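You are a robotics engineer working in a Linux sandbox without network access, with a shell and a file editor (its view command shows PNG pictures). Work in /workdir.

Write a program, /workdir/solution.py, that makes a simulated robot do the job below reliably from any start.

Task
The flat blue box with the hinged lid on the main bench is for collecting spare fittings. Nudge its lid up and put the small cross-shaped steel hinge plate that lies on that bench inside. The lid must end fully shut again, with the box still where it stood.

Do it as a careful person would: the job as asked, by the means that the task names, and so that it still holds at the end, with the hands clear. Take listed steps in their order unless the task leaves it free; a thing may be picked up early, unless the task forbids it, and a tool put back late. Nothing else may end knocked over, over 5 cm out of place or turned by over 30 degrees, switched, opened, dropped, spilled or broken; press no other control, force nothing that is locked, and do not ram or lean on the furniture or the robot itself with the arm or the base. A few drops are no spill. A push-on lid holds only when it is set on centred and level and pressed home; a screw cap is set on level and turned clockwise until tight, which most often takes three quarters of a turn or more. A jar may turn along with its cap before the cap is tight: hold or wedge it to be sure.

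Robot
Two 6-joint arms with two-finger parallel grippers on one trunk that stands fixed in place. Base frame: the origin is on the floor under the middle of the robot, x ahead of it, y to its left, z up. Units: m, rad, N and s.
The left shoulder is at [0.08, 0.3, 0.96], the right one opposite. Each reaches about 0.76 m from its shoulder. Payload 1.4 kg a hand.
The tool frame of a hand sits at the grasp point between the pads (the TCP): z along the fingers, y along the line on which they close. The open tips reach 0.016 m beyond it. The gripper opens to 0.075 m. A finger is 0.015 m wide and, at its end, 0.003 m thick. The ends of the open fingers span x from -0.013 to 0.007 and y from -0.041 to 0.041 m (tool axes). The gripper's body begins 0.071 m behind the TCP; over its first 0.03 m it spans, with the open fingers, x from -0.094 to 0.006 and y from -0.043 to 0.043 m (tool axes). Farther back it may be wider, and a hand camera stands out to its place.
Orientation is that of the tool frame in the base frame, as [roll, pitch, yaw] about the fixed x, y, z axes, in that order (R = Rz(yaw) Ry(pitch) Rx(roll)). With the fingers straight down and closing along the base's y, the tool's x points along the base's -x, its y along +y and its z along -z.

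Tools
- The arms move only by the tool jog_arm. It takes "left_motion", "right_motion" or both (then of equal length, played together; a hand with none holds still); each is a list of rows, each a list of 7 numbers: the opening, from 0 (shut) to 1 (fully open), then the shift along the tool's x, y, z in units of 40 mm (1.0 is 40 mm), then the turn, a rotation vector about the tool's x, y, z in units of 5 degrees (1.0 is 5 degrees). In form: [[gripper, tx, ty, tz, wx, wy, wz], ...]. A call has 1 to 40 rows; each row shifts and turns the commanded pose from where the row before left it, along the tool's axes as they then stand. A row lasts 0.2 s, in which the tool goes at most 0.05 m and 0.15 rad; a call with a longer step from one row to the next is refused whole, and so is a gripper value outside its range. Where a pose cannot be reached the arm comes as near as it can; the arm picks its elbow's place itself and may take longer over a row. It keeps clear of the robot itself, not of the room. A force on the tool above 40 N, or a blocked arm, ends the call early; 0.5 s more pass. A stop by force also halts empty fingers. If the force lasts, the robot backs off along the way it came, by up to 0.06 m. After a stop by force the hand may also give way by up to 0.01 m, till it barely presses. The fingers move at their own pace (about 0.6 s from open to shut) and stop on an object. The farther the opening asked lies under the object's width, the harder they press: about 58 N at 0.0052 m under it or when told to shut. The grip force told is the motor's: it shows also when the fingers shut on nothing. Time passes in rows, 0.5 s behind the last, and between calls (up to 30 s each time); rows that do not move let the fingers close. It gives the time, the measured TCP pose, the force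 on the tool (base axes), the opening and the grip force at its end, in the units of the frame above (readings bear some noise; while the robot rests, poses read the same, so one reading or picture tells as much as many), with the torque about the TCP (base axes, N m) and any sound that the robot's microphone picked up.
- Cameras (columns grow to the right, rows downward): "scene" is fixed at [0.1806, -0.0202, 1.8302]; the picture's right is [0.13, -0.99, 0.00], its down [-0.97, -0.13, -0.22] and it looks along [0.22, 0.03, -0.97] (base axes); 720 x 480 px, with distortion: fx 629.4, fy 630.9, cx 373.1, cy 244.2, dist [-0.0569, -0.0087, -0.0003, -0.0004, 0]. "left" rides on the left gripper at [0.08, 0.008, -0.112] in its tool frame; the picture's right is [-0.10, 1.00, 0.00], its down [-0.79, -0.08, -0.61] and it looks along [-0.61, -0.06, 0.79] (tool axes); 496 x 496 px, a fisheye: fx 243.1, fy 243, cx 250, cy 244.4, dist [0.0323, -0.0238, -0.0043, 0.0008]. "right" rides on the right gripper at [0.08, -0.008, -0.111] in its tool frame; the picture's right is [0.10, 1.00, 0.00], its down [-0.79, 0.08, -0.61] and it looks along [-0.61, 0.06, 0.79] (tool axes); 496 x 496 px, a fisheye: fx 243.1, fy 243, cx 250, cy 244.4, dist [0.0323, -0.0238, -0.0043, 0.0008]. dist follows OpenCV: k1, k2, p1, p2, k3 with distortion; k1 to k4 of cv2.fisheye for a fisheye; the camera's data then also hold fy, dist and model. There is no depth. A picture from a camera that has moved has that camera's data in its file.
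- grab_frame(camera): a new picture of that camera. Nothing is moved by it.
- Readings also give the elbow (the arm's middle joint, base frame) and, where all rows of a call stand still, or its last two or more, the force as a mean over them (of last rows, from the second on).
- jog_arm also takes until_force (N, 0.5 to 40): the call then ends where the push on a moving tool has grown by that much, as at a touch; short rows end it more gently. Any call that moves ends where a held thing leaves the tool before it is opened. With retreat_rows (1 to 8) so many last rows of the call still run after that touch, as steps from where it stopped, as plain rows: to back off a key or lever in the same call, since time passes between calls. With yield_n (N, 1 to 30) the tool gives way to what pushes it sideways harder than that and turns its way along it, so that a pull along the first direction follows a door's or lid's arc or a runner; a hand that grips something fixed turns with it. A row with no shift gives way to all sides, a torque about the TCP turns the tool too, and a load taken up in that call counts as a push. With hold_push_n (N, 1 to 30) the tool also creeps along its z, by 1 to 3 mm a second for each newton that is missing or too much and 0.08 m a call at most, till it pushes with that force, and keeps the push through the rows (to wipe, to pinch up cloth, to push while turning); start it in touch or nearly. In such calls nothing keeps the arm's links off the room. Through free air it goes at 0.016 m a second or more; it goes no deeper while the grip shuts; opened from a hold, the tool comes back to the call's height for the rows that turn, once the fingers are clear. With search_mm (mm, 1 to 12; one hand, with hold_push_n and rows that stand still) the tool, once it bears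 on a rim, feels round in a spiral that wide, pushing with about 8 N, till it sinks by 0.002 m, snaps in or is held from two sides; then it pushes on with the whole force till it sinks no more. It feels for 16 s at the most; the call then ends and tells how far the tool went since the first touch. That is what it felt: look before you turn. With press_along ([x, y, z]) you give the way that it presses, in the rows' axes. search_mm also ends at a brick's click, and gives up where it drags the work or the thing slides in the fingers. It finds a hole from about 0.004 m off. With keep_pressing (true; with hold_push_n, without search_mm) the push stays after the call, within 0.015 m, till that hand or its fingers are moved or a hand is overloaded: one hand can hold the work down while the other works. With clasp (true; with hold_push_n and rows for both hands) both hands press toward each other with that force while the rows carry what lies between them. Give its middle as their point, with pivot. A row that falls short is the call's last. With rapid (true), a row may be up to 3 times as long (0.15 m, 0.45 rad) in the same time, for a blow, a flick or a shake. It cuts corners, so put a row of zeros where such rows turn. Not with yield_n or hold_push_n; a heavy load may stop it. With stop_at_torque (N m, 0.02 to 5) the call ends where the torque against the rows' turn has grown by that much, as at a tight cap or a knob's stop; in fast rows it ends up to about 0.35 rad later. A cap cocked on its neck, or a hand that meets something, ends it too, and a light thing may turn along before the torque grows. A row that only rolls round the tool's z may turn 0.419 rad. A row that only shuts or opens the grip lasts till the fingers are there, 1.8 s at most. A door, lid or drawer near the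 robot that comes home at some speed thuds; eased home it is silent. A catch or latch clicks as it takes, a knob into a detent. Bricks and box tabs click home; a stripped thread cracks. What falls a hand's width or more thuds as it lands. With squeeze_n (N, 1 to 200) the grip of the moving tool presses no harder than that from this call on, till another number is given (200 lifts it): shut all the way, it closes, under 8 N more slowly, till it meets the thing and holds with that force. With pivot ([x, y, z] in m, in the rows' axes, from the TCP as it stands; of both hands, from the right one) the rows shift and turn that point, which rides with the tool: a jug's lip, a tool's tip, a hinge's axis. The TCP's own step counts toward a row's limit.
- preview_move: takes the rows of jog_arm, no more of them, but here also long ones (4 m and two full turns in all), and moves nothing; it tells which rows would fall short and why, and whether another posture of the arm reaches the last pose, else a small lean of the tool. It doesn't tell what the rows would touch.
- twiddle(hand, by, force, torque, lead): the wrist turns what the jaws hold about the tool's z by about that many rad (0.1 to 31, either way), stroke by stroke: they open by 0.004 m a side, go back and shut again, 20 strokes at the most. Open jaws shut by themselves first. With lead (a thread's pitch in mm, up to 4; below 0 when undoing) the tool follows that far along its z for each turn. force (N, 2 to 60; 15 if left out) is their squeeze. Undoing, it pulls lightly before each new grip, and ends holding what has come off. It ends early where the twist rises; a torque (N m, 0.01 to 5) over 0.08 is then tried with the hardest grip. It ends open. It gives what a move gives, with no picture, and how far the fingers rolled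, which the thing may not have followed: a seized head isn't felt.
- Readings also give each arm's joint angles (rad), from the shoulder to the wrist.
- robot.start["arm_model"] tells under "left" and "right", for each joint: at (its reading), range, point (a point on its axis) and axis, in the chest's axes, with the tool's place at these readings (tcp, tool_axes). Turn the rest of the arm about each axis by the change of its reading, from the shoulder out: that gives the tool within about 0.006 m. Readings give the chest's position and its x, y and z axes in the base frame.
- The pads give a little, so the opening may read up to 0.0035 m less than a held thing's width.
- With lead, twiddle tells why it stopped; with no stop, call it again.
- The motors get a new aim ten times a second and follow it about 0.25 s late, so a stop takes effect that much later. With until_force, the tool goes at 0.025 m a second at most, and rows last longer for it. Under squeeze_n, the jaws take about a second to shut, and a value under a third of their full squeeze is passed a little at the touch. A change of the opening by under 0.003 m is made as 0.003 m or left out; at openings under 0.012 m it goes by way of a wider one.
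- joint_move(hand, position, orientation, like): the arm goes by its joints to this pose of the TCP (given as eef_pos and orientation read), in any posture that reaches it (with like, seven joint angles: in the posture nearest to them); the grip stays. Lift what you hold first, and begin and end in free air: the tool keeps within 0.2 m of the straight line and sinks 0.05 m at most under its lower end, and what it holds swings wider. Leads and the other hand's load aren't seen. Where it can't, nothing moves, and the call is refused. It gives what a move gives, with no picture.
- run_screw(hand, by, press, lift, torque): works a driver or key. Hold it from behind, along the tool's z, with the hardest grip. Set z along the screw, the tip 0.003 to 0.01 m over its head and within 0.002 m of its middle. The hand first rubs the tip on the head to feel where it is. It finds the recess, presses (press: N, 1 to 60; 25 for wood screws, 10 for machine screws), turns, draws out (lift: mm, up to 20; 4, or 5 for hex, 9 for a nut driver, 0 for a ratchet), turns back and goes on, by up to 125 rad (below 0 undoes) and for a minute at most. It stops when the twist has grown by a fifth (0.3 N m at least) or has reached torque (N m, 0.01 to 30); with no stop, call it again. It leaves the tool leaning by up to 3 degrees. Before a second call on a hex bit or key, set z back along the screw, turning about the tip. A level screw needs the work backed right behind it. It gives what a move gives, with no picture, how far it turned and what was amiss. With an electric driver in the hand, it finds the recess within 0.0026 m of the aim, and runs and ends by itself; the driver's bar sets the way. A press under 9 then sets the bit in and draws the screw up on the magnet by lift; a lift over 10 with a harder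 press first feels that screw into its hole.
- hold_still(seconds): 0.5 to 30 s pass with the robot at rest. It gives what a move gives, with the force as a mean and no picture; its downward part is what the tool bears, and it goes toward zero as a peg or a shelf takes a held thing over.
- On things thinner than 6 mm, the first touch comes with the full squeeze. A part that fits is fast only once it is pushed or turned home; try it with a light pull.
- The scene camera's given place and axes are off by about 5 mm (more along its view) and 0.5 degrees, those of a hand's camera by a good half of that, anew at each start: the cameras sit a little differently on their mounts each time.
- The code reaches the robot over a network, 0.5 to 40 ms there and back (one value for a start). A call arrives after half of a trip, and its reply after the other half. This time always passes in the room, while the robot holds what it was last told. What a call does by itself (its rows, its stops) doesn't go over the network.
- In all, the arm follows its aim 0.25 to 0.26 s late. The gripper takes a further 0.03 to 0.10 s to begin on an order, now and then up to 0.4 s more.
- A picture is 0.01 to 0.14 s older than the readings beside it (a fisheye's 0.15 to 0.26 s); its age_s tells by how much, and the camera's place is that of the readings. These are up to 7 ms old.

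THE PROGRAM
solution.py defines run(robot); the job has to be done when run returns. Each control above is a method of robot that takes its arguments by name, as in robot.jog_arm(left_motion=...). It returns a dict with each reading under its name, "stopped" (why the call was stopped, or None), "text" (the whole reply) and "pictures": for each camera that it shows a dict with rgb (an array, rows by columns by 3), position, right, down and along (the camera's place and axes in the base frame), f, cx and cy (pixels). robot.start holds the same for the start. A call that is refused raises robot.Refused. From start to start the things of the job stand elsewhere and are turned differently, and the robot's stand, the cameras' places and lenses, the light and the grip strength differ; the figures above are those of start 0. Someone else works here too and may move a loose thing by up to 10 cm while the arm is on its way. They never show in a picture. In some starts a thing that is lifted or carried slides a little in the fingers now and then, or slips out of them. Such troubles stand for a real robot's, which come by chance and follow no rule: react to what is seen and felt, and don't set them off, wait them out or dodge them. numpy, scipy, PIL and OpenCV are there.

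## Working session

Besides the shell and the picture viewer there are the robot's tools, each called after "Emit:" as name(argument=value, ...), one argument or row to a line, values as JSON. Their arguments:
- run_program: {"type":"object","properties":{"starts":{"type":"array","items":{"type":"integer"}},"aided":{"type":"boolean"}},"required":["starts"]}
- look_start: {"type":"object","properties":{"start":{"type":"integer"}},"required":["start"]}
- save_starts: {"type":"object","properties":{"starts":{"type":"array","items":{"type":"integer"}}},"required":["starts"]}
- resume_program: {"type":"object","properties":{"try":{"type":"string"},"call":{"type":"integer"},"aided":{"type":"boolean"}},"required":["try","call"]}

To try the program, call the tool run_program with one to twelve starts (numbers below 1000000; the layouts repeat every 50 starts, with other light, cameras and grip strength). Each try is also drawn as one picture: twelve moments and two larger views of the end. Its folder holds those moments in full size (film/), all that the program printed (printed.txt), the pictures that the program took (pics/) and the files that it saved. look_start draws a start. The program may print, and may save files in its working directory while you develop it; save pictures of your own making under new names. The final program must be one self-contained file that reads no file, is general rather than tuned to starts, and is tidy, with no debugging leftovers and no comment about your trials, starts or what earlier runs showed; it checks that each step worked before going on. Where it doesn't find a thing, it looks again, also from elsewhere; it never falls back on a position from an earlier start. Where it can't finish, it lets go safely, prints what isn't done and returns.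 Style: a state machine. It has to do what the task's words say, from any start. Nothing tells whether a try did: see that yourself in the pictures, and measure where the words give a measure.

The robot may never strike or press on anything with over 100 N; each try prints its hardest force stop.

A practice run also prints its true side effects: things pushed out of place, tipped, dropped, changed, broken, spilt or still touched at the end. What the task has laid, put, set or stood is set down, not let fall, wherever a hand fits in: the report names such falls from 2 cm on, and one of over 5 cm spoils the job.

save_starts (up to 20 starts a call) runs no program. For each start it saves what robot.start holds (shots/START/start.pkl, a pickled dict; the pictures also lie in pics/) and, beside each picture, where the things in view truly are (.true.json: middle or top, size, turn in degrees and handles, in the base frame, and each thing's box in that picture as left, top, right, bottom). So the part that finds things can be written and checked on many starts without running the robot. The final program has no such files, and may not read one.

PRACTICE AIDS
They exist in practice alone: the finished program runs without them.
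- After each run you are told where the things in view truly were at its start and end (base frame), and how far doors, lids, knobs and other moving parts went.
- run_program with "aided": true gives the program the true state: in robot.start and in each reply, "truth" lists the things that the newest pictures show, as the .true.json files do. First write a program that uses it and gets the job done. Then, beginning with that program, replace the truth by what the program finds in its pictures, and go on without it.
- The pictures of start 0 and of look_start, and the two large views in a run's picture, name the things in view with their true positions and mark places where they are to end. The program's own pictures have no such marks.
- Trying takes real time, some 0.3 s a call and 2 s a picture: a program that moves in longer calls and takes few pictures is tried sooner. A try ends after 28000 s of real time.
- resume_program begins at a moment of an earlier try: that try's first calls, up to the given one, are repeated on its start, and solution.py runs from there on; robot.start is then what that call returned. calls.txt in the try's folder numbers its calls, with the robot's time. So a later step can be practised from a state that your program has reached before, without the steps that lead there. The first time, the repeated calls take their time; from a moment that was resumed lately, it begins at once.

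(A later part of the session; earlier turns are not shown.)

```bash
cd /workdir && cat src/b_kin.py src/c_box.py src/f_plan.py
```

```text
# ---------------------------------------------------------------- the arms' build

FINGERS_DOWN = np.diag([-1.0, 1.0, -1.0])
JOINT_LOW = np.array([-2.583, -1.536, 0.035, -1.536, 0.035, -2.059])
JOINT_HIGH = np.array([3.019, 2.059, 3.054, 1.536, 3.107, 2.059])
LEAST_BEND = 0.25                           # a straighter arm may flip its elbow
STIFFNESS = np.array([68.0, 64.0, 66.0, 12.3, 11.3, 10.4])     # N m / rad, with the links' give
UPPER_ARM, FOREARM, WRIST_LINK = 0.264, np.array([0.245, 0.0, 0.06]), 0.074
WRIST_TO_TCP = np.array([0.044, 0.0, 0.1663])
SIDES = {"left": 1, "right": -1}


def arm_base(side):
    return np.array([0.06, 0.3 * side, 0.96])


def forward(side, q):
    """TCP, tool axes and the places of shoulder, elbow and both wrist joints."""
    swing = rot_z(-side * q[0])
    shoulder = arm_base(side) + swing @ [0.02, 0, 0]
    elbow = shoulder + swing @ rot_y(q[1]) @ [0, 0, UPPER_ARM]
    pitch_joint = elbow + swing @ rot_y(q[1] + q[2] - np.pi / 2) @ FOREARM
    pitch = swing @ rot_y(q[1] + q[2] + q[3] - np.pi)
    wrist = pitch_joint + pitch @ [0, 0, -WRIST_LINK]
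    axes = pitch @ rot_x(side * (q[4] - np.pi / 2)) @ rot_z(side * q[5]) @ FINGERS_DOWN
    return wrist + axes @ WRIST_TO_TCP, axes, (shoulder, elbow, pitch_joint, wrist)


def inverse(side, tcp, axes):
    """Joint angles for a pose, and their margin to the limits (below 0: out of reach)."""
    wrist = tcp - axes @ WRIST_TO_TCP - arm_base(side)
    swing = np.arctan2(wrist[1], wrist[0])
    m = rot_z(-swing) @ axes @ FINGERS_DOWN
    lean = np.arcsin(np.clip(-m[1, 2], -1, 1))
    pitch, roll = np.arctan2(m[0, 2], m[2, 2]), np.arctan2(m[1, 0], m[1, 1])
    out = np.hypot(wrist[0], wrist[1]) - 0.02 + WRIST_LINK * np.sin(pitch)
    high = wrist[2] + WRIST_LINK * np.cos(pitch)
    forearm = np.linalg.norm(FOREARM)
    cosine = (out ** 2 + high ** 2 - UPPER_ARM ** 2 - forearm ** 2) / (2 * UPPER_ARM * forearm)
    stretch = 0.5 * np.arccos(cosine) if abs(cosine) < 1 else 1 - abs(cosine)
    bend = max(np.arccos(np.clip(cosine, -1, 1)), LEAST_BEND)
    q1 = np.arctan2(out, high) - np.arctan2(forearm * np.sin(bend), UPPER_ARM + forearm * np.cos(bend))
    q2 = bend + np.arctan2(FOREARM[2], FOREARM[0])
    q = np.array([-side * swing, q1, q2, wrap(pitch + np.pi - q1 - q2), np.pi / 2 + side * lean, side * roll])
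    return q, min((q - JOINT_LOW).min(), (JOINT_HIGH - q).min(), stretch)


def jacobian(side, q):
    tcp, axes, _ = forward(side, q)

    def offset(angles):
        other_tcp, other_axes, _ = forward(side, angles)
        spin = other_axes @ axes.T
        return np.r_[other_tcp - tcp, spin[2, 1], spin[0, 2], spin[1, 0]]

    return linearise(offset, q, 1e-6)[1]


def gripper_solids(width):
    """Corner points of the gripper's rail, motor, two fingers and camera, in tool axes."""
    half = width / 2
    fingers = [np.vstack([corners([-0.007, 0.006], [s * half, s * (half + 0.003)], [0.016]),
                          corners([-0.065, 0.006], [s * half, s * (half + 0.024)], [-0.045, -0.066])])
               for s in (1, -1)]
    return [corners([-0.094, 0.006], [-0.044, 0.044], [-0.085, -0.06]),
            corners([-0.075, -0.014], [-0.03, 0.03], [-0.2, -0.085]), *fingers,
            corners([0.06, 0.1], [-0.024, 0.024], [-0.135, -0.095])]


def arm_balls(side, q, width):
    """Centres and radii of balls that cover the arm."""
    tcp, axes, (shoulder, elbow, pitch_joint, wrist) = forward(side, q)
    hand = np.array([[-0.044, 0, -0.125, 0.036], [0.03, 0, -0.12, 0.015], [0.08, 0, -0.115, 0.03]]
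                    + [[x, s * y, z, r] for s in (1, -1) for x, y, z, r in (
                        (-0.002, width / 2, 0.006, 0.012), (-0.014, width / 2 + 0.005, -0.025, 0.026),
                        (-0.018, 0.022, -0.067, 0.034), (-0.07, 0.022, -0.067, 0.034))])
    motor = wrist + rot_z(-side * q[0]) @ rot_y(q[1] + q[2] + q[3] - np.pi) @ [0.06, 0, 0]
    links = np.vstack([np.linspace(shoulder, elbow, 6), np.linspace(elbow, pitch_joint, 7), wrist, motor])
    return np.vstack([hand[:, :3] @ axes.T + tcp, links]), np.r_[hand[:, 3], np.full(len(links), 0.042)]


def clearance(balls, other_balls):
    gaps = np.linalg.norm(balls[0][:, None] - other_balls[0], axis=2)
    return (gaps - balls[1][:, None] - other_balls[1]).min()


# ---------------------------------------------------------------- the shapes of box and plate
# Box axes: u along the hinge, v toward the lid's tab, w up; the origin is under its middle.

HALF_LENGTH, HALF_WIDTH, SEAM, LID_TOP, FLOOR = 0.1046, 0.0685, 0.0431, 0.0731, 0.004
HINGE = np.array([0.0, -0.071, 0.044])
AJAR, WIDE_OPEN = np.radians([2.6, 105.0])      # the lid resting on its catch, and on its stop


def box_ring(height, inset, count=9):
    radius = 0.0237 - 0.023 * inset
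    arc = np.linspace(0, np.pi / 2, count)
    quarter = np.c_[HALF_LENGTH - inset - radius + radius * np.cos(arc),
                    HALF_WIDTH - inset - radius + radius * np.sin(arc), np.full(count, height)]
    return np.vstack([quarter, quarter[::-1] * [-1, 1, 1], quarter * [-1, -1, 1], quarter[::-1] * [1, -1, 1]])


def box_bar(start, end, v, w):
    arc = np.linspace(0, 2 * np.pi, 10, endpoint=False)
    return np.vstack([np.c_[np.full(10, u), v + 0.003 * np.cos(arc), w + 0.003 * np.sin(arc)] for u in (start, end)])


def with_lid(points, angle):
    """Where points of the shut lid are when it stands open by this angle."""
    return (np.asarray(points, float) - HINGE) @ rot_x(angle).T + HINGE


BASE_SOLIDS = [np.vstack([box_ring(*r) for r in ((0, 0.008), (0.003, 0.0068), (0.008, 0.0059), (0.0426, 0.0006))]),
               box_bar(0.039, 0.0785, *HINGE[1:]), box_bar(-0.0785, -0.039, *HINGE[1:])]
LID_SOLIDS = [np.vstack([box_ring(*r) for r in ((0.0436, 0.0005), (0.0673, 0.0022), (0.0691, 0.0028),
                                                (0.0716, 0.0101), (LID_TOP, 0.0381))]),
              box_bar(-0.0345, 0.0345, 0.0722, 0.05)]


def box_solids(lid_angle):
    return BASE_SOLIDS + [with_lid(solid, lid_angle) for solid in LID_SOLIDS]


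def seam_line():
    """Points on the seam between base and lid where it lies bare, and its direction there."""
    ring = box_ring(SEAM, 0.0005, 5)
    points = np.vstack([np.linspace(a, b, int(np.linalg.norm(a - b) / 0.008) + 1, endpoint=False)
                        for a, b in zip(ring, np.roll(ring, -1, 0))])
    along = unit(np.roll(points, -1, 0) - np.roll(points, 1, 0))
    u, v = abs(points[:, 0]), points[:, 1]
    covered = (v > 0.06) & (u < 0.04) | (v < -0.06) & (abs(u - 0.06) < 0.025)
    return points[~covered], along[~covered]


SEAM_POINTS, SEAM_DIRECTIONS = seam_line()

# The plate is a thin wing along its x, crossed by a thick bar.
WING, BAR = np.array([0.025, 0.009, 0.002]), np.array([0.007, 0.018, 0.009])       # half sizes and heights
PLATE_MIDDLE = BAR[2] / 2
PLATE_SOLIDS = [corners([-x, x], [-y, y], [0, z]) for x, y, z in (WING, BAR)]
# The bar's ends mirror the bench, so they don't count toward the grey patch that a picture shows.
PLATE_GREY = [PLATE_SOLIDS[0], corners([-BAR[0], BAR[0]], [-BAR[1], BAR[1]], [BAR[2] - 0.001, BAR[2]]),
              corners([-BAR[0], BAR[0]], [-WING[1], WING[1]], [0, BAR[2]])]


# ---------------------------------------------------------------- planning

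@lru_cache(maxsize=256)
def hand_points(width):
    """Points all over the gripper's skin, in tool axes."""
    solids = gripper_solids(width)
    return np.vstack([np.linspace(solid, np.roll(solid, shift, 0), 3, endpoint=False).reshape(-1, 3)
                      for solid in solids for shift in (1, 2, 4)])


def block_gap(points, low, high):
    beyond = np.maximum(low - points, points - high)
    return np.linalg.norm(np.maximum(beyond, 0), axis=1) + np.minimum(beyond.max(1), 0)


@dataclass
class Room:
    """What the hands have to keep clear of."""
    edge: float = BENCH_LOW[0]
    box: Place = None
    lid_angle: float = 0.0

    def box_gap(self, points):
        local, half = self.box.local(points), np.array([HALF_LENGTH, HALF_WIDTH + 0.004, 0])
        base = block_gap(local, -half, half + SEAM * UP)
        hollow = -block_gap(local, [-0.091, -0.055, -1], [0.091, 0.055, 1])
        lid = block_gap(with_lid(local, -self.lid_angle), -half + SEAM * UP, half + LID_TOP * UP)
        return min(np.maximum(base, hollow).min(), lid.min())

    def ground_gap(self, point):
        """How far a point lies beside the box, seen from above."""
        half = np.array([HALF_LENGTH, HALF_WIDTH, 9])
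        return block_gap(self.box.local([point]), -half, half)[0]

    def gap(self, points):
        bench = block_gap(points, [self.edge, -9, 0], [9, 9, BENCH]).min()
        return min(bench, self.box_gap(points)) if self.box else bench

    def gap_at(self, side, q, skin):
        tcp, axes, joints = forward(side, q)
        return min(self.gap(skin @ axes.T + tcp), self.gap(np.array(joints[2:])) - 0.045)


def parked(arm, wide=False):
    """An aim beside the bench, out of the scene camera's way."""
    heading = arm.side * (1.1 if wide else 0.65)
    return Aim(arm_base(arm.side) + rot_z(heading) @ [0.29, 0, 0.04], leaning(heading, 0.25), FULL_OPENING)


def lookouts(arm):
    """Aims high over the bench, from which the hand's camera looks down on its middle and on its side."""
    return [Aim(np.array([x, y * arm.side, BENCH + height]), leaning(-heading * arm.side, tilt), FULL_OPENING)
            for x, y, height, heading, tilt in ((0.5, 0.17, 0.24, 0.3, 0.85), (0.45, 0.3, 0.15, 0.0, 0.35))]


def joint_way(room, arm, aim):
    """Joint angles that lead from where the arm is to an aim, past the bench and the box."""
    if inverse(arm.side, aim.tcp, aim.axes)[1] < -0.03:
        raise Trouble(f"the {arm.name} arm can't reach")
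    start, end = arm.q, arm.joints(aim)
    skin = hand_points(max(arm.aim.width, aim.width))

    def raised(q, height):
        tcp, axes, _ = forward(arm.side, q)
        for share in (1.0, 0.6, 0.3):
            other, margin = inverse(arm.side, tcp + share * height * UP, axes)
            if margin > 0.02:
                return other
        return q

    def through(*vias):
        stops = [start, *vias, end]
        return np.vstack([np.linspace(a, b, int(abs(b - a).max() / 0.1) + 2)[1:] for a, b in zip(stops, stops[1:])])

    def gap(way):
        return min(room.gap_at(arm.side, q, skin) for q in way)

    wanted = min(0.04, gap([start]), gap([end])) - 0.004
    ways = [through()] + [through(raised(start, h), raised(end, h)) for h in (0.03, 0.07, 0.12)]
    ways.append(through(raised(start, 0.07), arm.joints(parked(arm)), raised(end, 0.07)))
    return max(ways, key=lambda way: min(gap(way), wanted))


def bearing_attitudes(arm, places, spot, steep):
    """The best ways to bear on a spot of the lid (box axes) at all these places: score, axes and the arm's balls.

    Fingers that lie flatter than these tilts have no grip on the lid. A hand that is rolled aside reaches farther."""
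    skin = hand_points(0.0)
    skin = skin[skin[:, 2] < -0.03]
    tips = [place.world(spot) for place in places]
    reach = np.mean(tips, 0) - arm_base(arm.side)
    chosen = []
    for roll in np.radians([0, 95, -95]):
        found = []
        for heading in np.arctan2(reach[1], reach[0]) - arm.side * np.radians([0, 20, 40]):
            for tilt, grip in zip(np.radians([15, 22, 30, 35, 39]), [1, 1, 1, 1, 0.8]):
                aims = [Aim(tip, leaning(heading, tilt, roll)) for tip in tips]
                poses = [inverse(arm.side, aim.tcp, aim.axes) for aim in aims]
                ease = min((min(margin for _, margin in poses) - 0.08) / 0.27, 1.0)
                score = grip * ease * (1 - steep * tilt) * (1 - 0.1 * abs(roll))
                if score > 0 and all(Room(box=place).gap(skin @ aim.axes.T + aim.tcp) > 0.012
                                     for place, aim in zip(places, aims)):
                    found.append((score, aims[0].axes, [arm_balls(arm.side, q, 0.0) for q, _ in poses]))
        chosen += sorted(found, key=lambda option: -option[0])[:5]
    return sorted(chosen, key=lambda option: -option[0])


def plan_bearing(arms, places, pairs, steep=0.2):
    """Picks one of these (merit, spots on the lid), and how the hands bear on it at all these places.

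    Gives a score (1 is ample room and reach, 0 is none) and for each arm its spot and axes."""
    attitudes = lru_cache(None)(lambda arm, spot: bearing_attitudes(arm, places, spot, steep))
    best_score, best = 0.0, None
    for merit, spots in sorted(pairs, key=lambda pair: -pair[0]):
        lefts, rights = (attitudes(arm, tuple(spot)) for arm, spot in zip(arms, spots))
        for left, right in ((left, right) for left in lefts for right in rights):
            if merit * min(left[0], right[0]) > best_score:
                room = (min(map(clearance, left[2], right[2])) - 0.012) / 0.04
                score = merit * min(left[0], right[0], room)
                if score > best_score:
                    best_score, best = score, dict(zip(arms, zip(spots, (left[1], right[1]))))
    return best_score, best


def slide_spots(start, end):
    """Pairs of spots on the lid by which the box is slid without slipping or tipping, each with its merit."""
    spots = np.vstack([box_ring(LID_TOP, 0.026, 3), corners([-0.028, 0, 0.028], [-0.0425, 0.0425], [LID_TOP]),
                       corners([-0.0785, 0.0785], [0], [LID_TOP])])
    heading = unit(start.local(end.centre)) * min(start.distance(end) / 0.02, 1.0)
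    least = np.interp(abs(start.turn_to(end)), [0.05, 0.3], [0.08, 0.14])
    pairs = []
    for left, right in ((left, right) for left in spots for right in spots):
        spacing, pressure = np.linalg.norm(left - right), 0.85 * (left + right) / 2 + 0.033 * heading
        if spacing > least and (abs(pressure[:2]) < [0.085, 0.052]).all() and (start.axes @ (left - right))[1] > -0.03:
            pairs.append((1 + 5 * (spacing - 0.16) - 2 * np.linalg.norm(left[:2] + right[:2]), (left, right)))
    return pairs


def plan_slide(arms, start, end):
    """How far toward the end the box can be slid in one go, and how the hands bear on it for that.

    Where only one hand reaches it, that hand bears on the lid's middle, and the box keeps its heading."""
    plans = []
    for share in (1.0, 0.7, 0.4):
        places = [start.toward(end, share * k) for k in (0, 0.5, 1)]
        if share == 1 or start.distance(places[-1]) > 0.04 or abs(start.turn_to(places[-1])) > 0.12:
            score, bearing = plan_bearing(arms, places, slide_spots(start, places[-1]))
            if score > 0.3:
                return places[-1], bearing
            plans.append((score * np.sqrt(share), places[-1], bearing))
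    places, middle = [start, replace(end, yaw=start.yaw)], LID_TOP * UP
    merit = 0.25 if start.distance(end) > 0.005 and abs(start.turn_to(end)) < 0.3 else 0.01
    for arm in arms:
        plans += [(merit * score, places[-1], {arm: (middle, axes)})
                  for score, axes, _ in bearing_attitudes(arm, places, middle, 0.2)]
    _, end, bearing = max(plans, key=lambda plan: plan[0])
    if not bearing:
        raise Trouble("the box is out of reach")
    return end, bearing


def outward(box, arm):
    """The normal of the short wall on this arm's side, with the tab facing the robot."""
    return arm.side * box.axes[:, 0]


def side_aim(box, arm, beyond, v, w, tilt, swing, width, stand_off=0.0):
    """Puts the corner of the lower fingertip at (v, w), so far beyond the arm's short wall.

    The fingers tilt toward the wall and swing toward the hinge; the upper finger stands off the wall."""
    out, back = outward(box, arm), -box.axes[:, 1]
    tilt, swing, stand_off = np.radians([tilt, swing, stand_off])
    axes = frame(np.cos(tilt) * (back * np.sin(swing) - UP * np.cos(swing)) - out * np.sin(tilt), -out)
    upper = np.sign(axes[:, 1] @ back)
    axes = turn(np.cross(upper * axes[:, 1], out) * stand_off) @ axes
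    contact = np.array([0.005, -upper * (width / 2 + 0.0015), 0])
    corner = box.world([0, v, w]) + out * (HALF_LENGTH + beyond)
    return Aim(corner - axes @ contact, axes, width, contact=contact)


def fork_aim(box, arm, degrees, beyond, radius=None):
    """The open hand as a fork on the lid's side edge, its lower finger this far round the hinge."""
    last_swing = np.interp(box.x, [0.5, 0.55], [22, 33])        # fingers that point ahead reach farther
    usual_radius, tilt, swing, stand_off = (np.interp(degrees, [15, 90], ends)
                                            for ends in ([0.088, 0.078], [50, 44], [35, last_swing], [0, 9]))
    _, v, w = HINGE + rot_x(np.radians(degrees)) @ [0, radius or usual_radius, 0]
    beyond -= FULL_OPENING * np.sin(np.radians(stand_off))
    return side_aim(box, arm, beyond, v, w, tilt, swing, FULL_OPENING, stand_off)


@dataclass(frozen=True)
class Grasp:
    """A way to take the plate by its bar."""
    arm: Arm
    plate: Place
    skew: float             # 0: by the bar's ends; a quarter turn: by its sides, standing on the wing
    tilt: float

    @property
    def on_wing(self):
        return abs(np.sin(self.skew)) > 0.9

    @property
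    def aim(self):
        height = 0.001 + 0.006 * abs(np.sin(self.tilt)) + WING[2] * self.on_wing
        across = abs(np.array([np.sin(self.skew), np.cos(self.skew), 0]))
        span = 2 * (BAR[0] if self.on_wing else max(BAR @ across, WING @ across))
        return Aim(self.plate.centre + height * UP, leaning(self.plate.yaw + self.skew, self.tilt), span + 0.022)

    def held(self, aim):
        """A ring round the foot of the plate, when the hand that holds it is at this aim."""
        ring = 0.026 * turn(np.arange(8)[:, None] * UP * np.pi / 4) @ AHEAD
        return (self.plate.centre + ring - self.aim.tip) @ self.aim.axes @ aim.axes.T + aim.tip

    def putting(self, point, axes):
        """The aim at which the held plate touches down on this point."""
        aim = Aim(point, axes)
        return aim.moved((point[2] - self.held(aim)[:, 2].min()) * UP)


@dataclass(frozen=True)
class Carry:
    """How the plate is taken, the way that it goes, and where it is set down."""
    score: float = 0.0
    grasp: Grasp = None
    way: list = None
    put: Aim = None


def room_for(room, arm, aims):
    """1 where the arm has ample reach and room at all these aims, 0 or less where it has none."""
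    score = 1.0
    for aim in aims:
        margin = inverse(arm.side, aim.tcp, aim.axes)[1]
        if margin < 0.04:
            return 0.0
        skin = hand_points(round(aim.width, 3))
        points = skin @ aim.axes.T + aim.tcp
        score = min(score, margin / 0.25, room.box_gap(points) / 0.02,
                    (points[skin[:, 2] < -0.04, 2].min() - BENCH) / 0.02)
    return score


def best_first(options):
    return sorted((option for option in options if option[0] > 0.05), key=lambda option: -option[0])


def plan_grasps(room, arms, plate):
    """The best grasp for each arm and skew, with its score."""
    found = []
    for arm in arms:
        for degrees in np.add.outer([0, 180], [-45, -30, -15, 0, 15, 30, 45, 75, 90, 105]).ravel():
            grasps = [Grasp(arm, plate, np.radians(degrees), tilt) for tilt in np.radians(np.arange(-11, 47, 3))]
            merit = 1 - 0.4 * abs(np.sin(2 * grasps[0].skew)) - 0.05 * grasps[0].on_wing
            found += best_first((merit * (1 - 0.6 * abs(grasp.tilt - 0.15))
                                 * room_for(room, arm, [grasp.aim, grasp.aim.backed(0.05)]), grasp)
                                for grasp in grasps)[:1]
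    return best_first(found)


def plan_puts(room, grasp, points):
    """Aims at which the held plate can be set down on one of these points, with their scores."""
    options = []
    for point in points:
        reach = point - arm_base(grasp.arm.side)
        for swing in np.radians(np.arange(-80, 81, 20)):
            for tilt in np.radians(np.arange(-10, 41, 5)):
                merit = 1 - abs(tilt - grasp.tilt) - 0.1 * abs(swing)
                if merit > 0.4:
                    aim = grasp.putting(point, leaning(np.arctan2(reach[1], reach[0]) + swing, tilt))
                    opened = replace(aim, width=grasp.aim.width)
                    options.append((merit * room_for(room, grasp.arm, [opened, opened.moved(0.06 * UP)]), aim))
    return best_first(options)


def carry_way(room, grasp, put):
    """Aims that take the held plate low over the bench, and just over the box's walls, to above the put."""
    way = []
    for share in np.linspace(0, 1, 7):
        aim = grasp.aim.toward(put, share)
        height = np.interp(room.ground_gap(aim.tip), [0.06, 0.1], [SEAM + 0.008, 0.015])
        way.append(grasp.putting(np.r_[aim.tip[:2], BENCH + height], aim.axes))
    return way


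def plan_carry(room, arms, plate, points):
    """The best way to take the plate to one of these points; it scores 0 if there is none."""
    best = Carry()
    for grasp_score, grasp in plan_grasps(room, arms, plate)[:10]:
        for put_score, put in plan_puts(room, grasp, points)[:12] if grasp_score > best.score else ():
            way = carry_way(room, grasp, put)
            free = min(room_for(room, grasp.arm, [replace(aim, width=0.036) for aim in way]) * 1.5,
                       min(room.box_gap(grasp.held(aim)) for aim in way) / 0.006, 1.0)
            if grasp_score * put_score * free > best.score:
                best = Carry(grasp_score * put_score * free, grasp, way, put)
    return best


def floor_points(box):
    return box.world([[u, 0.008, FLOOR] for u in (-0.03, 0, 0.03)])


def waiting_points(spot, camera):
    """Free places left of the work spot where the plate is within easy reach; if it can be, in the camera's view."""
    points = spot.centre + [[0.05, 0.24, 0], [0.06, 0.21, 0], [0.03, 0.29, 0], [-0.01, 0.31, 0]]
    shown = camera.shows(points)
    return points[shown] if shown.any() else points
```

```bash
cd /workdir && cat src/d_vision.py
```

```text
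# ---------------------------------------------------------------- pictures

def sample(image, points):
    return map_coordinates(image, [points[..., 1], points[..., 0]], order=1, mode="nearest")


def grow(mask, pixels):
    return cv2.dilate(mask, cv2.getStructuringElement(cv2.MORPH_ELLIPSE, (2 * pixels + 1,) * 2))


def blueness(rgb):
    """Low on wood, middling on steel and white, high on the box; shade changes it little."""
    smooth = cv2.GaussianBlur(rgb.astype(np.float32), (0, 0), 0.8)
    return np.log((smooth[..., 2] + 6) / (smooth[..., 0] + 6))


def contour_points(solid):
    """The points of a convex solid (camera axes) that make its outline, and the way to its middle."""
    middle = unit(solid.mean(0))
    across = unit(np.cross(middle, [0.3, 0.9, 0.1]))
    flat = np.c_[solid @ across, solid @ np.cross(middle, across)] / np.maximum(solid @ middle, 1e-3)[:, None]
    return solid[cv2.convexHull((flat * 1000).astype(np.float32), returnPoints=False)[:, 0]], middle


def angle_outside(solid, rays):
    points, middle = contour_points(solid)
    normals = unit(np.cross(points, np.roll(points, -1, 0)))
    return (rays @ (normals * -np.sign(normals @ middle)[:, None]).T).max(1)


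class Camera:
    def __init__(self, picture):
        self.rgb = picture["rgb"]
        self.position = np.array(picture["position"], float)
        left, _, right = np.linalg.svd(np.c_[picture["right"], picture["down"], picture["along"]])
        self.axes = left @ right
        self.focal = np.array([picture["f"], picture.get("fy", picture["f"])])
        self.middle = np.array([picture["cx"], picture["cy"]])
        self.distortion = np.array(picture["dist"], float)
        self.fisheye = picture["model"] == "fisheye"
        self.hidden = np.zeros(self.rgb.shape[:2], np.uint8)      # pixels that are left out

    def stretch(self, radius):
        k = self.distortion if self.fisheye else self.distortion[[0, 1, 4]]
        return np.polyval(np.r_[k[::-1], 1], np.minimum(radius, 1.45) ** 2)

    def rays(self, pixels):
        flat = (np.reshape(pixels, (-1, 2)) - self.middle) / self.focal
        seen = np.linalg.norm(flat, axis=1) + 1e-12
        radius = seen
        for _ in range(12):
            radius = seen / self.stretch(radius)
        angle = radius if self.fisheye else np.arctan(radius)
        return np.c_[flat * (np.sin(angle) / seen)[:, None], np.cos(angle)]

    def pixels(self, points):
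        """Pixels of points that are given in the camera's axes."""
        points = np.reshape(points, (-1, 3))
        off_axis = np.linalg.norm(points[:, :2], axis=1) + 1e-12
        angle = np.minimum(np.arctan2(off_axis, points[:, 2]), 1.45)
        radius = angle if self.fisheye else np.tan(angle)
        return points[:, :2] * (radius * self.stretch(radius) / off_axis)[:, None] * self.focal + self.middle

    def local(self, points):
        return (points - self.position) @ self.axes

    def shows(self, points):
        """Which of these points lie well within the picture."""
        pixels = self.pixels(self.local(points))
        return ((pixels > 30) & (pixels < np.array(self.hidden.shape[::-1]) - 30)).all(1)

    def mask(self, solids):
        """The pixels that convex solids (camera axes) cover."""
        mask = np.zeros_like(self.hidden)
        for solid in solids:
            points = contour_points(solid)[0]
            edge = self.pixels(np.linspace(points, np.roll(points, -1, 0), 6, endpoint=False, axis=1))
            cv2.fillPoly(mask, [edge.round().astype(np.int32)], 1)
        return mask

    def without(self, box, lid_angle):
        """The same picture with the box hidden."""
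        camera = copy(self)
        camera.hidden = self.hidden | grow(self.mask([self.local(box.world(s)) for s in box_solids(lid_angle)]), 3)
        return camera

    def hide_balls(self, centres, radii):
        points = self.local(centres)
        for pixel, radius in zip(self.pixels(points), (radii + 0.015) * self.focal[0] / points[:, 2]):
            cv2.circle(self.hidden, (int(pixel[0]), int(pixel[1])), int(radius), 1, -1)


class PlanView:
    """A picture redrawn as a map of a level plane; rows run along x, columns along y."""

    def __init__(self, camera, height, low, high, step):
        self.eye, self.low, self.step = camera.position, np.array(low, float), step
        x, y = np.meshgrid(*[np.arange(a, b, step) for a, b in zip(low, high)], indexing="ij")
        self.points = np.dstack([x, y, np.full(x.shape, height)])
        self.map = camera.pixels(camera.local(self.points)).reshape(*x.shape, 2).astype(np.float32)
        self.rgb = cv2.remap(camera.rgb, self.map, None, cv2.INTER_LINEAR, borderMode=cv2.BORDER_REPLICATE)
        self.seen = self.carry(1 - camera.hidden) > 0

    def carry(self, image):
        return cv2.remap(image, self.map, None, cv2.INTER_NEAREST)

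    def position(self, row, column):
        return self.low + self.step * np.array([row, column])


def blue_outline(camera, near):
    """Edge points of the blue thing that lies in the mask, and the pixels that it covers."""
    rgb = camera.rgb.astype(np.float32)
    blue, light = blueness(rgb), rgb.mean(2)
    lit = light > 22
    inside = blue[lit & (near > 0) & (camera.hidden == 0)]
    points, covered = [np.zeros((0, 2))], np.zeros_like(near)
    others = blue[(light > 60) & (near == 0) & (blue < np.percentile(inside, 85) - 0.15)] if len(inside) > 200 else []
    if len(others) < 200:
        return points[0], covered
    neutral = np.percentile(others, 90)
    own = np.median(inside[inside > neutral + 0.1]) if (inside > neutral + 0.1).sum() > 100 else neutral + 0.3
    level = max(neutral + 0.4 * (own - neutral), own - 0.35)
    count, labels = cv2.connectedComponents(
        cv2.morphologyEx(((blue > level) & lit).astype(np.uint8), cv2.MORPH_OPEN, np.ones((3, 3))))
    votes = np.bincount(labels[(blue > own - 0.05) & (near > 0)], minlength=count)
    votes[0] = 0
    contrast = cv2.GaussianBlur(rgb[..., 2] - rgb[..., 0], (0, 0), 0.6)
    offsets = np.arange(-4, 4.01, 0.25)
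    for label in np.nonzero(votes > max(60, 0.04 * votes.max()))[0]:
        part = (labels == label).astype(np.uint8)
        covered |= part
        contour = max(cv2.findContours(part, cv2.RETR_EXTERNAL, cv2.CHAIN_APPROX_NONE)[0], key=len)[:, 0]
        contour = gaussian_filter1d(contour.astype(float), 2.5, axis=0, mode="wrap")
        normal = unit(np.roll(contour, -1, 0) - np.roll(contour, 1, 0))[:, ::-1] * [-1, 1]
        across = contour[:, None] + normal[:, None] * offsets[:, None]
        profile = sample(contrast, across)
        fall = np.clip(-np.diff(profile), 0, None) ** 2
        edge = contour + normal * (fall @ (offsets[:-1] + 0.125) / (fall.sum(1) + 1e-9))[:, None]
        sound = ((profile[:, 0] - profile[:, -1] > 15) & (sample(light, across[:, -1]) > 25)
                 & (edge > 4).all(1) & (edge < np.array(light.shape[::-1]) - 5).all(1)
                 & (sample(camera.hidden, edge) == 0))
        if camera.fisheye:
            sound &= np.linalg.norm(edge - camera.middle, axis=1) < 250
        points.append(edge[sound])
    return np.vstack(points)[::2], covered


class Fit:
    """Lays the shape of a thing over a picture, by shifting the camera and turning it about a pivot."""

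    def __init__(self, camera, pivot, thing, guess, spread):
        self.camera, self.pivot, self.thing = camera, pivot, thing
        self.guess, self.spread = np.array(guess, float), np.array(spread, float)
        self.x = self.guess.copy()

    def in_camera(self, points, x):
        spin = turn(x[3:])
        position = self.pivot + x[:3] + spin @ (self.camera.position - self.pivot)
        return (self.thing.world(points) - position) @ spin @ self.camera.axes

    def outside(self, solids, rays, x):
        """By how many pixels the rays pass outside the solids."""
        return np.min([angle_outside(self.in_camera(solid, x), rays) for solid in solids], 0) * self.camera.focal[0]

    def improve(self, errors, slope, weights):
        normal = slope.T @ (weights[:, None] * slope) + np.diag(self.spread ** -2)
        self.x = self.x - np.linalg.solve(
            normal, slope.T @ (weights * errors) + (self.x - self.guess) / self.spread ** 2)

    def corrected_camera(self):
        camera, spin = copy(self.camera), turn(self.x[3:])
        camera.position = self.pivot + self.x[:3] + spin @ (camera.position - self.pivot)
        camera.axes = spin @ camera.axes
        return camera

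    def place(self):
        """Where the thing stands if the camera is where it is said to be."""
        centre = self.pivot + turn(self.x[3:]).T @ (self.thing.centre - self.pivot - self.x[:3])
        return Place(centre[0], centre[1], wrap(self.thing.yaw - self.x[5]))


class BoxFit(Fit):
    """Fits the box's outline and, in a hand's picture, the dark seam under its lid."""

    def __init__(self, camera, pivot, box, lid_angle, guess, spread):
        super().__init__(camera, pivot, box, guess, spread)
        self.lid_angle, self.solids = lid_angle, box_solids(lid_angle)
        self.seam = with_lid(SEAM_POINTS, lid_angle / 2)
        near = camera.mask([self.in_camera(solid, self.x) for solid in self.solids])
        edge, self.covered = blue_outline(camera, grow(near, 10))
        self.edge_rays = camera.rays(edge)
        self.seam_index, self.seam_rays = np.zeros(0, int), np.zeros((0, 3))
        self.solve([30, 20, 14, 10, 7, 5, 4, 3, 2.5, 2])
        if camera.fisheye:
            self.drop_grazed_edges()
            for reach in (6, 3):
                if lid_angle <= AJAR:
                    self.find_seam(reach)
                self.solve([4, 3, 2])
        self.solve([1.5, 1.5])
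        errors = self.errors(self.x)
        self.matches = int((abs(errors) < 1.5).sum())
        self.sound = self.matches > np.clip(0.55 * len(errors), 60, 90)

    def errors(self, x):
        """How many pixels each edge point and seam point lies off the shape."""
        points, along = self.seam[self.seam_index], SEAM_DIRECTIONS[self.seam_index]
        planes = unit(np.cross(self.in_camera(points, x), self.in_camera(points + along, x)))
        return np.r_[self.outside(self.solids, self.edge_rays, x),
                     (planes * self.seam_rays).sum(1) * self.camera.focal[0]]

    def solve(self, scales):
        for scale in scales:
            errors, slope = linearise(self.errors, self.x)
            self.improve(errors, slope, (1 + (errors / scale) ** 2) ** -2 / scale ** 2)

    def pixels(self, points):
        return self.camera.pixels(self.in_camera(points, self.x))

    @property
    def eye(self):
        return self.thing.local(self.corrected_camera().position)

    @property
    def seam_facing(self):
        """How squarely the camera sees the wall at each point of the seam."""
        return (unit(self.eye - SEAM_POINTS) * np.cross(SEAM_DIRECTIONS, UP)).sum(1)

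    def drop_grazed_edges(self):
        """A wall that is seen at a grazing angle mirrors the bench, and its foot can't be made out."""
        rays = self.edge_rays
        ways = rays @ self.corrected_camera().axes.T @ self.thing.axes
        foot = self.eye - ways * (self.eye[2] / np.minimum(ways[:, 2:], -0.01))
        core = np.array([HALF_LENGTH - 0.024, HALF_WIDTH - 0.024, 0])
        facing = -((unit(foot - np.clip(foot, -core, core)) - 0.12 * UP) * ways).sum(1)
        off_lid = self.outside(self.solids[len(BASE_SOLIDS):], rays, self.x)
        on_base = self.outside(BASE_SOLIDS[:1], rays, self.x) < np.minimum(off_lid + 2, 8)
        self.edge_rays = rays[~(on_base & (abs(foot) < core + 0.045).all(1) & (facing < 0.45))]

    def find_seam(self, reach):
        """Looks for the seam's dark line within so many pixels of where the shape has it."""
        camera, light = self.camera, self.camera.rgb.astype(np.float32).mean(2)
        pixels = self.pixels(self.seam)
        up, along = (unit(self.pixels(self.seam + 0.001 * way) - pixels) for way in (UP, SEAM_DIRECTIONS))
        flank = 2.5 + np.linalg.norm(self.pixels(SEAM_POINTS) - pixels, axis=1, keepdims=True)
        offsets = np.arange(-reach, reach + 0.01, 0.25)

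        def profile(shift):
            line = pixels[:, None] + up[:, None] * (offsets + shift)[..., None]
            return np.mean([sample(light, line + k * along[:, None]) for k in range(-2, 3)], 0)

        middle = profile(0)
        darkness = (np.minimum(profile(-flank), profile(flank)) - middle) / (middle + 20)
        best = darkness.argmax(1)
        found = pixels + up * offsets[best][:, None]
        sound = ((self.seam_facing > 0.2) & (darkness.max(1) > 0.08) & (best > 0) & (best < len(offsets) - 1)
                 & (sample(camera.hidden, found) == 0) & (sample(self.covered, found + up * (flank + 1.5)) > 0))
        self.seam_index, self.seam_rays = np.nonzero(sound)[0], camera.rays(found[sound])

    def gap_height(self):
        """How high the dark band under the lid is on the tab's side, or None if that is out of sight."""
        points = SEAM_POINTS[(SEAM_POINTS[:, 1] > 0.03) & (self.seam_facing > 0.5)]
        heights = np.arange(-0.008, 0.0141, 0.0005)
        pixels = self.pixels(points[:, None] + heights[:, None] * UP).reshape(len(points), len(heights), 2)
        light = sample(self.camera.rgb[..., 2].astype(np.float32), pixels[~sample(self.camera.hidden, pixels).any(1)])
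        if len(light) < 4:
            return None
        wall = np.minimum(light[:, :5].mean(1), light[:, -5:].mean(1))
        return float(np.median(np.clip(1 - light / wall[:, None], 0, 0.5).sum(1))) * 0.001

    def tab_votes(self):
        """How many more edge points fit the shape as it is than the shape turned half round."""
        errors = [self.outside([solid * [flip, flip, 1] for solid in self.solids], self.edge_rays, self.x)
                  for flip in (1, -1)]
        return np.subtract(*np.exp(-0.5 * np.square(errors)).sum(1))


class PlateFit(Fit):
    """Fits the plate as a patch that is less yellow than the bench round it."""

    def __init__(self, camera, pivot, plate, guess, spread):
        super().__init__(camera, pivot, plate, guess, spread)
        blue, lit = blueness(camera.rgb), camera.rgb.mean(2) > 40
        self.match = 0.0
        for blur in (5, 3, 2, 1.5, 1, 1):
            near = grow(camera.mask([self.in_camera(solid, self.x) for solid in PLATE_SOLIDS]), int(6 + 2 * blur))
            rows, columns = np.nonzero((near > 0) & (camera.hidden == 0) & lit)
            if len(rows) < 400:
                return
            pixels, seen = np.c_[columns, rows][::3], blue[rows, columns][::3]
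            rays, shading = camera.rays(pixels), np.linalg.qr(np.c_[pixels, np.ones(len(pixels))])[0]

            def standard(values):
                values = values - shading @ (shading.T @ values)
                return values / (values.std() + 1e-6)

            seen = standard(np.clip(seen, *np.percentile(seen, [20, 90])))

            def errors(x):
                return standard(np.tanh(-self.outside(PLATE_GREY, rays, x) / (1.5 * blur))) - seen

            for _ in range(2):
                misfit, slope = linearise(errors, self.x)
                self.improve(misfit, slope, 1 / (1 + misfit ** 2))
        self.match = 1 - np.mean(errors(self.x) ** 2) / 2


BENCH_LOW, BENCH_HIGH = (0.25, -0.5), (0.85, 0.55)            # the part of the room that is searched


def find_blue_patch(camera):
    """The middle of the largest very blue patch over the bench and the way of its long side, or None."""
    plan = PlanView(camera, BENCH + 0.05, BENCH_LOW, BENCH_HIGH, 0.002)
    blue = np.where(plan.seen & (plan.rgb.mean(2) > 25), blueness(plan.rgb), -9).astype(np.float32)
    peak = cv2.erode(blue, np.ones((15, 15))).max()
    usual = np.median(blue[blue > -9])
    if peak < usual + 0.25:
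        return None
    _, labels, stats, _ = cv2.connectedComponentsWithStats((blue > 0.25 * usual + 0.75 * peak).astype(np.uint8))
    label = 1 + stats[1:, cv2.CC_STAT_AREA].argmax()
    middle, sides, angle = cv2.minAreaRect(np.argwhere(labels == label).astype(np.float32))
    return Place(*plan.position(*middle), np.radians(angle + 90 * (sides[1] > sides[0])))


def find_box(camera, expected, may_be_open):
    """The fit of the box in a picture from above, the way round that is expected; or None."""
    patch = find_blue_patch(camera)
    if not patch:
        return None
    guesses = [(replace(patch, yaw=patch.yaw + k * np.pi / 2), 0.0) for k in range(4)]
    if expected:
        guesses = [guess for guess in guesses if abs(expected.turn_to(guess[0])) < np.pi / 2]
    if may_be_open:
        base = patch.centre + 0.06 * expected.axes[:, 1]
        guesses += [(expected, WIDE_OPEN), (Place(base[0], base[1], expected.yaw), WIDE_OPEN)]
    fits = [BoxFit(camera, box.centre, box, lid_angle, np.zeros(6), [0.03, 0.03, 1e-4, 1e-4, 1e-4, 0.3])
            for box, lid_angle in guesses]
    return max((fit for fit in fits if fit.sound), key=lambda fit: fit.matches, default=None)


def plate_pattern(plan, yaw):
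    """The plate as it shows in the middle of a map, and a window that takes in a strip of bench round it."""
    eye = plan.eye - plan.points.mean((0, 1))
    slant = -eye[:2] / max(eye[2], np.linalg.norm(eye[:2]) / 4)
    half = round((0.038 + 0.005 * np.linalg.norm(slant)) / plan.step)
    pattern = np.zeros((2 * half + 1,) * 2, np.uint8)
    for solid in PLATE_GREY:
        points = (solid @ rot_z(yaw).T)[:, :2] + (solid[:, 2:] - PLATE_MIDDLE) * slant
        outline = cv2.convexHull((16 * (points[:, ::-1] / plan.step + half)).astype(np.int32))
        cv2.fillConvexPoly(pattern, outline, 1, shift=4)
    window = grow(pattern, round(0.009 / plan.step)).astype(np.float32)
    return cv2.GaussianBlur(pattern.astype(np.float32), (0, 0), 1.0), window / window.sum()


def match_plate(plan, blue, seen):
    """The place at which a map best shows the plate as a raised patch, and how well (1 is best)."""
    seen = seen.astype(np.float32)

    def blur(image, kernel):
        return cv2.filter2D(image, -1, kernel, borderType=cv2.BORDER_CONSTANT)

    def match(yaw, blue, seen):
        pattern, window = plate_pattern(plan, yaw)
        pattern -= (pattern * window).sum()
        share = np.maximum(blur(seen, window), 0.3)
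        mean, square = blur(blue * seen, window) / share, blur(blue * blue * seen, window) / share
        product = blur(blue * seen, pattern * window) - mean * blur(seen, pattern * window)
        spread = np.sqrt(np.maximum(square - mean ** 2, 0) + 0.03 ** 2)
        return product / spread / np.sqrt((pattern ** 2 * window).sum() * share) * (share > 0.6)

    yaws = np.radians(np.arange(0, 180, 15))
    scores = np.array([match(yaw, blue, seen) for yaw in yaws])
    index, row, column = np.unravel_index(scores.argmax(), scores.shape)
    reach = round(0.06 / plan.step)
    top, left = max(row - reach, 0), max(column - reach, 0)
    patch = np.s_[top:row + reach, left:column + reach]
    yaws = yaws[index] + np.radians(np.arange(-12, 13, 2))
    scores = np.array([match(yaw, blue[patch], seen[patch]) for yaw in yaws])
    index, row, column = np.unravel_index(scores.argmax(), scores.shape)
    return Place(*plan.position(top + row, left + column), yaws[index]), scores.max()


def find_plate(camera, low, high):
    """The plate's place on this part of the bench, and how well the picture matches it."""
    for _ in range(2):          # the second map has the plate in its middle, for which the pattern is drawn
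        plan = PlanView(camera, BENCH + PLATE_MIDDLE, low, high, 0.0015)
        plate, match = match_plate(plan, blueness(plan.rgb), plan.seen)
        low, high = plate.centre[:2] - 0.06, plate.centre[:2] + 0.06
    return plate, match


def plate_in_box(camera, box):
    """How well the picture matches the plate on the floor of the open box."""
    plan = PlanView(camera, BENCH + FLOOR + PLATE_MIDDLE, box.centre[:2] - 0.11, box.centre[:2] + 0.11, 0.0015)
    mouth = plan.carry(camera.mask([camera.local(box.world(box_ring(SEAM, 0.007)))])) > 0
    floor = (abs(box.local(plan.points)[..., :2]) < [0.098, 0.062]).all(2)
    return match_plate(plan, -blueness(plan.rgb), plan.seen & mouth & floor)[1]


def find_bench_edge(camera, box):
    """The x at which the bench's wood begins."""
    plan = PlanView(camera.without(box, 0.0), BENCH, BENCH_LOW, BENCH_HIGH, 0.003)
    blue, light = blueness(plan.rgb), np.log(plan.rgb.mean(2) + 6)
    offset = plan.points - box.centre
    sure_bench = plan.seen & (abs(offset[..., 0] - 0.02) < 0.04) & (abs(offset[..., 1]) < 0.35)
    wood = (abs(blue - np.median(blue[sure_bench])) < 0.1) & (light > np.median(light[sure_bench]) - 0.2)
    middle = plan.seen & (abs(plan.points[..., 1]) < 0.3)
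    share = (wood & middle).sum(1) / np.maximum(middle.sum(1), 1)
    return plan.position(np.cumsum(0.5 - share)[plan.points[:, 0, 0] < box.x].argmax() + 1, 0)[0]


def find_fingertip(camera, expected, toward_tip):
    """The pixel at which a dark finger ends near the expected one, or None."""
    across = np.array([-toward_tip[1], toward_tip[0]])
    i, j = np.meshgrid(np.arange(-26, 14, 0.25), np.arange(-20, 20, 0.25), indexing="ij")
    red = cv2.GaussianBlur(camera.rgb[..., 0].astype(np.float32), (0, 0), 0.6)
    light = sample(red, expected + i[..., None] * toward_tip + j[..., None] * across)
    dark, ground = np.percentile(light[:40, 50:110], 30), np.percentile(light[80:], 30)
    count, labels = cv2.connectedComponents((light < (dark + ground) / 2).astype(np.uint8))
    finger = labels == np.bincount(labels[:20, 50:110].ravel(), minlength=count + 1)[1:].argmax() + 1
    widths = finger.sum(1) * 0.25
    end = np.nonzero(widths >= 2)[0].max(initial=0)
    if ground < 1.35 * dark + 10 or not 40 <= end < len(widths) - 5 or widths[end - 16:end].max() > 14:
        return None
    last = np.s_[end - 12:end + 1]
    return expected + i[end, 0] * toward_tip + j[last][finger[last]].mean() * across


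def find_mount(camera, tcp, axes, width):
    """How far (tool axes) a hand's camera sits off its given place, by the fingertips in its picture; or None."""
    tips = np.array([[0.0035, s * (width / 2 + 0.0015), 0.0178] for s in (1, -1)])
    backs = tips + [[-0.001, s * 0.003, -0.012] for s in (1, -1)]

    def pixels(points):
        return camera.pixels(camera.local(points @ axes.T + tcp))

    found = [find_fingertip(camera, tip, unit(tip - back)) for tip, back in zip(pixels(tips), pixels(backs))]
    if any(pixel is None for pixel in found):
        return None
    errors, slope = linearise(lambda d: np.r_[(pixels(tips - d) - found).ravel() / 0.6, d / 0.003], np.zeros(3))
    return -np.linalg.lstsq(slope, errors, rcond=None)[0]
```

```bash
cd /workdir && ls runs | tail -30 && cat dev/z_dev.py dev/x5.py dev/hist.py dev/ver.py dev/drift.py
```

```text
073_start139
073_start15
073_start41
073_start45
073_start47
074_start45
075_start1003
075_start1008
075_start1012
075_start1014
075_start1020
075_start1023
075_start1025
075_start1027
075_start1042
075_start1044
076_start2001
076_start2004
076_start2005
076_start2006
076_start2007
076_start2011
076_start2018
076_start2019
076_start2021
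076_start2024
076_start2028
076_start2029
077_start2001
077_start2018


# ======== development wrapper ========
import pickle, time
np.set_printoptions(precision=4,suppress=True,linewidth=200)
class Spy:
    def __init__(s,robot):
        s.r=robot;s.start=robot.start;s.Refused=robot.Refused;s.log=[('start',{},robot.start)];s.truth=robot.start.get('truth');s.t=0
    def __getattr__(s,name):
        def f(**k):
            o=getattr(s.r,name)(**k);s.log.append((name,k,o));s.truth=o.get('truth') or s.truth;s.t=o.get('time_s',s.t)
            if o.get('stopped') or 'short' in o['text']: print('!!',len(s.log)-1,str(o['stopped'])[:100],[l[:160] for l in o['text'].split('\n') if 'short' in l])
            for l in o['text'].split('\n'):
                if 'heard' in l: print('   ',len(s.log)-1,l[:60])
            return o
        return f
    def thing(s,n): return next((x for x in s.truth or [] if x['name']==n and 'centre' in x),None)
    def box(s):
        B,L=s.thing('lunch box'),s.thing('lunch box lid')
        if not B or not L: return None
        d=np.array(L['pivot'])-B['centre'];y=np.arctan2(-d[1],-d[0])-np.pi/2;ax=L['axis'];y2=np.arctan2(ax[1],ax[0])
        return Place(*B['centre'][:2],y+wrap(y2-y,np.pi))
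    def lid(s): return (s.thing('lunch box lid') or {}).get('now')
    def say(s):
        b=s.box();P=s.thing('hinge plate')
        return '#%d t%.0f '%(len(s.log)-1,s.t)+('' if b is None else 'true %s lid %s tilt %s'%(fp(b),s.lid(),s.thing('lunch box')['tilt']))+('' if P is None else ' plate %s t%s'%(P['centre'],P['tilt']))
def fp(b): return 'None' if b is None else '(%.0f %.0f %.1f)'%(b.x*1e3,b.y*1e3,np.degrees(b.yaw))
def mm(v): return '['+' '.join('%.0f'%x for x in np.asarray(v)*1e3)+']'
def nn(v): return '['+' '.join('%.0f'%x for x in np.asarray(v))+']'
def drawfit(fit,name):
    cam=fit.camera;im=cv2.resize(cam.rgb[...,::-1].copy(),None,fx=2,fy=2,interpolation=cv2.INTER_CUBIC)
    for S in fit.solids:
        cv2.drawContours(im,[c*2 for c in cv2.findContours(cam.mask([fit.in_camera(S,fit.x)]),cv2.RETR_LIST,cv2.CHAIN_APPROX_NONE)[0]],-1,(0,0,255),1)
    for R,c in((fit.edge_rays,(0,255,0)),(fit.seam_rays,(0,255,255))):
        for p in cam.pixels(R) if len(R) else []: cv2.circle(im,tuple(((p+.5)*2).astype(int)),1,c,-1)
    cv2.drawContours(im,[c*2 for c in cv2.findContours(cam.hidden,cv2.RETR_LIST,cv2.CHAIN_APPROX_NONE)[0]],-1,(255,0,255),1)
    cv2.imwrite(name,im)
SPY=None;JOB=None;DRAW=False
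def after(cls,name,fn):
    old=getattr(cls,name)
    def new(self,*a,**k):
        try: r=old(self,*a,**k)
        except Trouble as e: print('TROUBLE in',name,e,SPY.say());raise
        fn(self,r,*a,**k);return r
    setattr(cls,name,new)
_ji=Job.__init__
def _init(self,robot):
    global JOB;JOB=self;_ji(self,robot)
Job.__init__=_init
_bi=BoxFit.__init__
def _binit(self,*a,**k):
    _bi(self,*a,**k)
    if self.camera.fisheye and (DRAW or not self.sound) or not self.camera.fisheye and self.lid_angle and DRAW: drawfit(self,'fit%03d.png'%(len(SPY.log)-1))
BoxFit.__init__=_binit
_run=run
def run(robot):
    global SPY;SPY=Spy(robot);t=time.process_time()
    resume_fix(SPY)
    try: main(SPY)
    finally: pickle.dump(SPY.log,open('log.pkl','wb'));print('end',SPY.say(),'cpu %.0f'%(time.process_time()-t))
def main(robot): _run(robot)
def resume_fix(robot):
    "a resumed run has no start pictures"
    if 'left' not in robot.start.get('pictures',{}):
        robot.start=dict(robot.start);P={}
        for h in SIDES: P[h]=robot.grab_frame(camera=h)['pictures'][h]
        robot.start['pictures']=P
import builtins
_out=[]
def print(*a,**k):
    _out.append(' '.join(map(str,a)))
_run2=run
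def run(robot):
    try: _run2(robot)
    finally:
        open('full.txt','w').write('\n'.join(_out))
        builtins.print(' / '.join(l[:70] for l in _out if l.split(':')[0] in TRIES or l.startswith(('!!','Done','Not done','end')))[-600:])
def resume_fix(robot): pass
def main(robot):
    o=robot.start;print({k:v for k,v in o.items() if k.startswith('left_')})
    for c in('scene','left','right'): robot.grab_frame(camera=c);print(SPY.say())
"""python dev/hist.py RUN...: box and plate in each scene picture"""
import sys,json,glob
exec(open('/workdir/solution.py').read().split('def run(robot)')[0])
def cam(f):
    d=json.load(open(f[:-3]+'json'));d['rgb']=cv2.imread(f)[...,::-1].copy();return Camera(d)
for r in sys.argv[1:]:
    d=glob.glob('/workdir/runs/%s*'%r)[0];F=sorted(glob.glob(d+'/pics/*_scene.png'))[1:];b=None;out=[];last=None
    for f in F:
        c=cam(f);fit=find_box(c,b,b is not None)
        if not fit: out.append(f[-13:-10]+' nobox');continue
        b=fit.place();p,m=find_plate(c.without(b,fit.lid_angle),(.33,-.4),(.72,.5));ps='P(%.0f %.0f)'%(p.x*1e3,p.y*1e3) if m>.72 else 'P-'
        out.append('%s B(%.0f %.0f %.0f)%s%s'%(f[-13:-10],b.x*1e3,b.y*1e3,np.degrees(b.yaw),'open' if fit.lid_angle>1 else '',' '+ps if last is None or (m>.72)!=last[1] or m>.72 and p.distance(last[0])>.004 else ''));last=(p,m>.72)
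    print(r,' | '.join(out))
"""python dev/ver.py RUNPREFIX: start / last open view / end of each try, and the box's shift"""
import sys,json,glob
exec(open('/workdir/solution.py').read().split('def run(robot)')[0])
def cam(f):
    d=json.load(open(f[:-3]+'json'));d['rgb']=cv2.imread(f)[...,::-1].copy();return Camera(d)
def crop(c,p,t):
    im=PlanView(c,BENCH+.03,p.centre[:2]-.15,p.centre[:2]+.15,.0012).rgb[::-1,::-1,::-1][:250,:250].copy();cv2.putText(im,t,(4,16),0,.5,(0,0,0),2);return im
rows=[]
for d in sorted(glob.glob('/workdir/runs/%s*'%sys.argv[1])):
    F=sorted(glob.glob(d+'/pics/*_scene.png'));a,z=cam(F[1]),cam(F[-1]);p=find_box(a,None,False).place();q=find_box(z,p,False).place()
    spot=Place(max(find_bench_edge(a,p)+.062,.48),0,np.pi/2);op=None
    for f in F[::-1]:
        c=cam(f);fit=find_box(c,spot,True)
        if fit and fit.lid_angle>1: op=(c,fit.place(),f[-13:-10]);break
    n=d.split('start')[-1];print(n,'shift %.1f mm, turn %.1f deg'%(p.distance(q)*1e3,np.degrees(p.turn_to(q))),'open view',op and op[2])
    rows.append(np.hstack([crop(a,p,n+' start'),crop(op[0],op[1],'open '+op[2]),crop(z,p,'end')]))
rows+=[0*rows[0]]*(len(rows)%2);cv2.imwrite('/tmp/ver.png',np.vstack([np.hstack(rows[i:i+2]) for i in range(0,len(rows),2)]))
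import sys,pickle,glob
exec(open('/workdir/dev/final_076.py').read().split('def run(robot)')[0])
np.set_printoptions(precision=3,suppress=True,linewidth=200)
def rd(o,h): return np.array(o[h+'_eef_pos']),Rotation.from_euler('xyz',o[h+'_orientation']).as_matrix()
for d in sorted(sum((glob.glob('/workdir/runs/%s*/log.pkl'%a) for a in sys.argv[1:]),[])):
    L=pickle.load(open(d,'rb'));C={h:rd(L[0][2],h) for h in SIDES};P={h:[] for h in SIDES};notes=[]
    for i,(n,k,o) in enumerate(L[1:],1):
        if n=='grab_frame':
            if k['camera']=='scene':
                for h,s in SIDES.items():
                    p,R=rd(last,h);P[h].append((i,np.linalg.norm(p-C[h][0])*1e3,np.degrees(np.linalg.norm(turn_vector(R.T@C[h][1])))))
            continue
        last=o
        for h in SIDES:
            p,R=C[h]
            for r in k.get(h+'_motion',[]): p=p+R@np.array(r[1:4])*.04;R=R@turn(np.array(r[4:])*np.radians(5))
            C[h]=(p,R)
            if o['stopped']: C[h]=rd(o,h)
        if n=='joint_move': notes.append('%d JM'%i)
        if o['stopped']: notes.append('%d STOP %s'%(i,o['stopped'][:50]))
        for l in o['text'].split('\n'):
            if 'short' in l or 'reach' in l: notes.append('%d %s'%(i,l[:230]))
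    print(d.split('/')[-2],*[h[0]+': '+' '.join('%.0f/%.0f'%x[1:] for x in P[h]) for h in SIDES],*notes,sep='\n   ')
```

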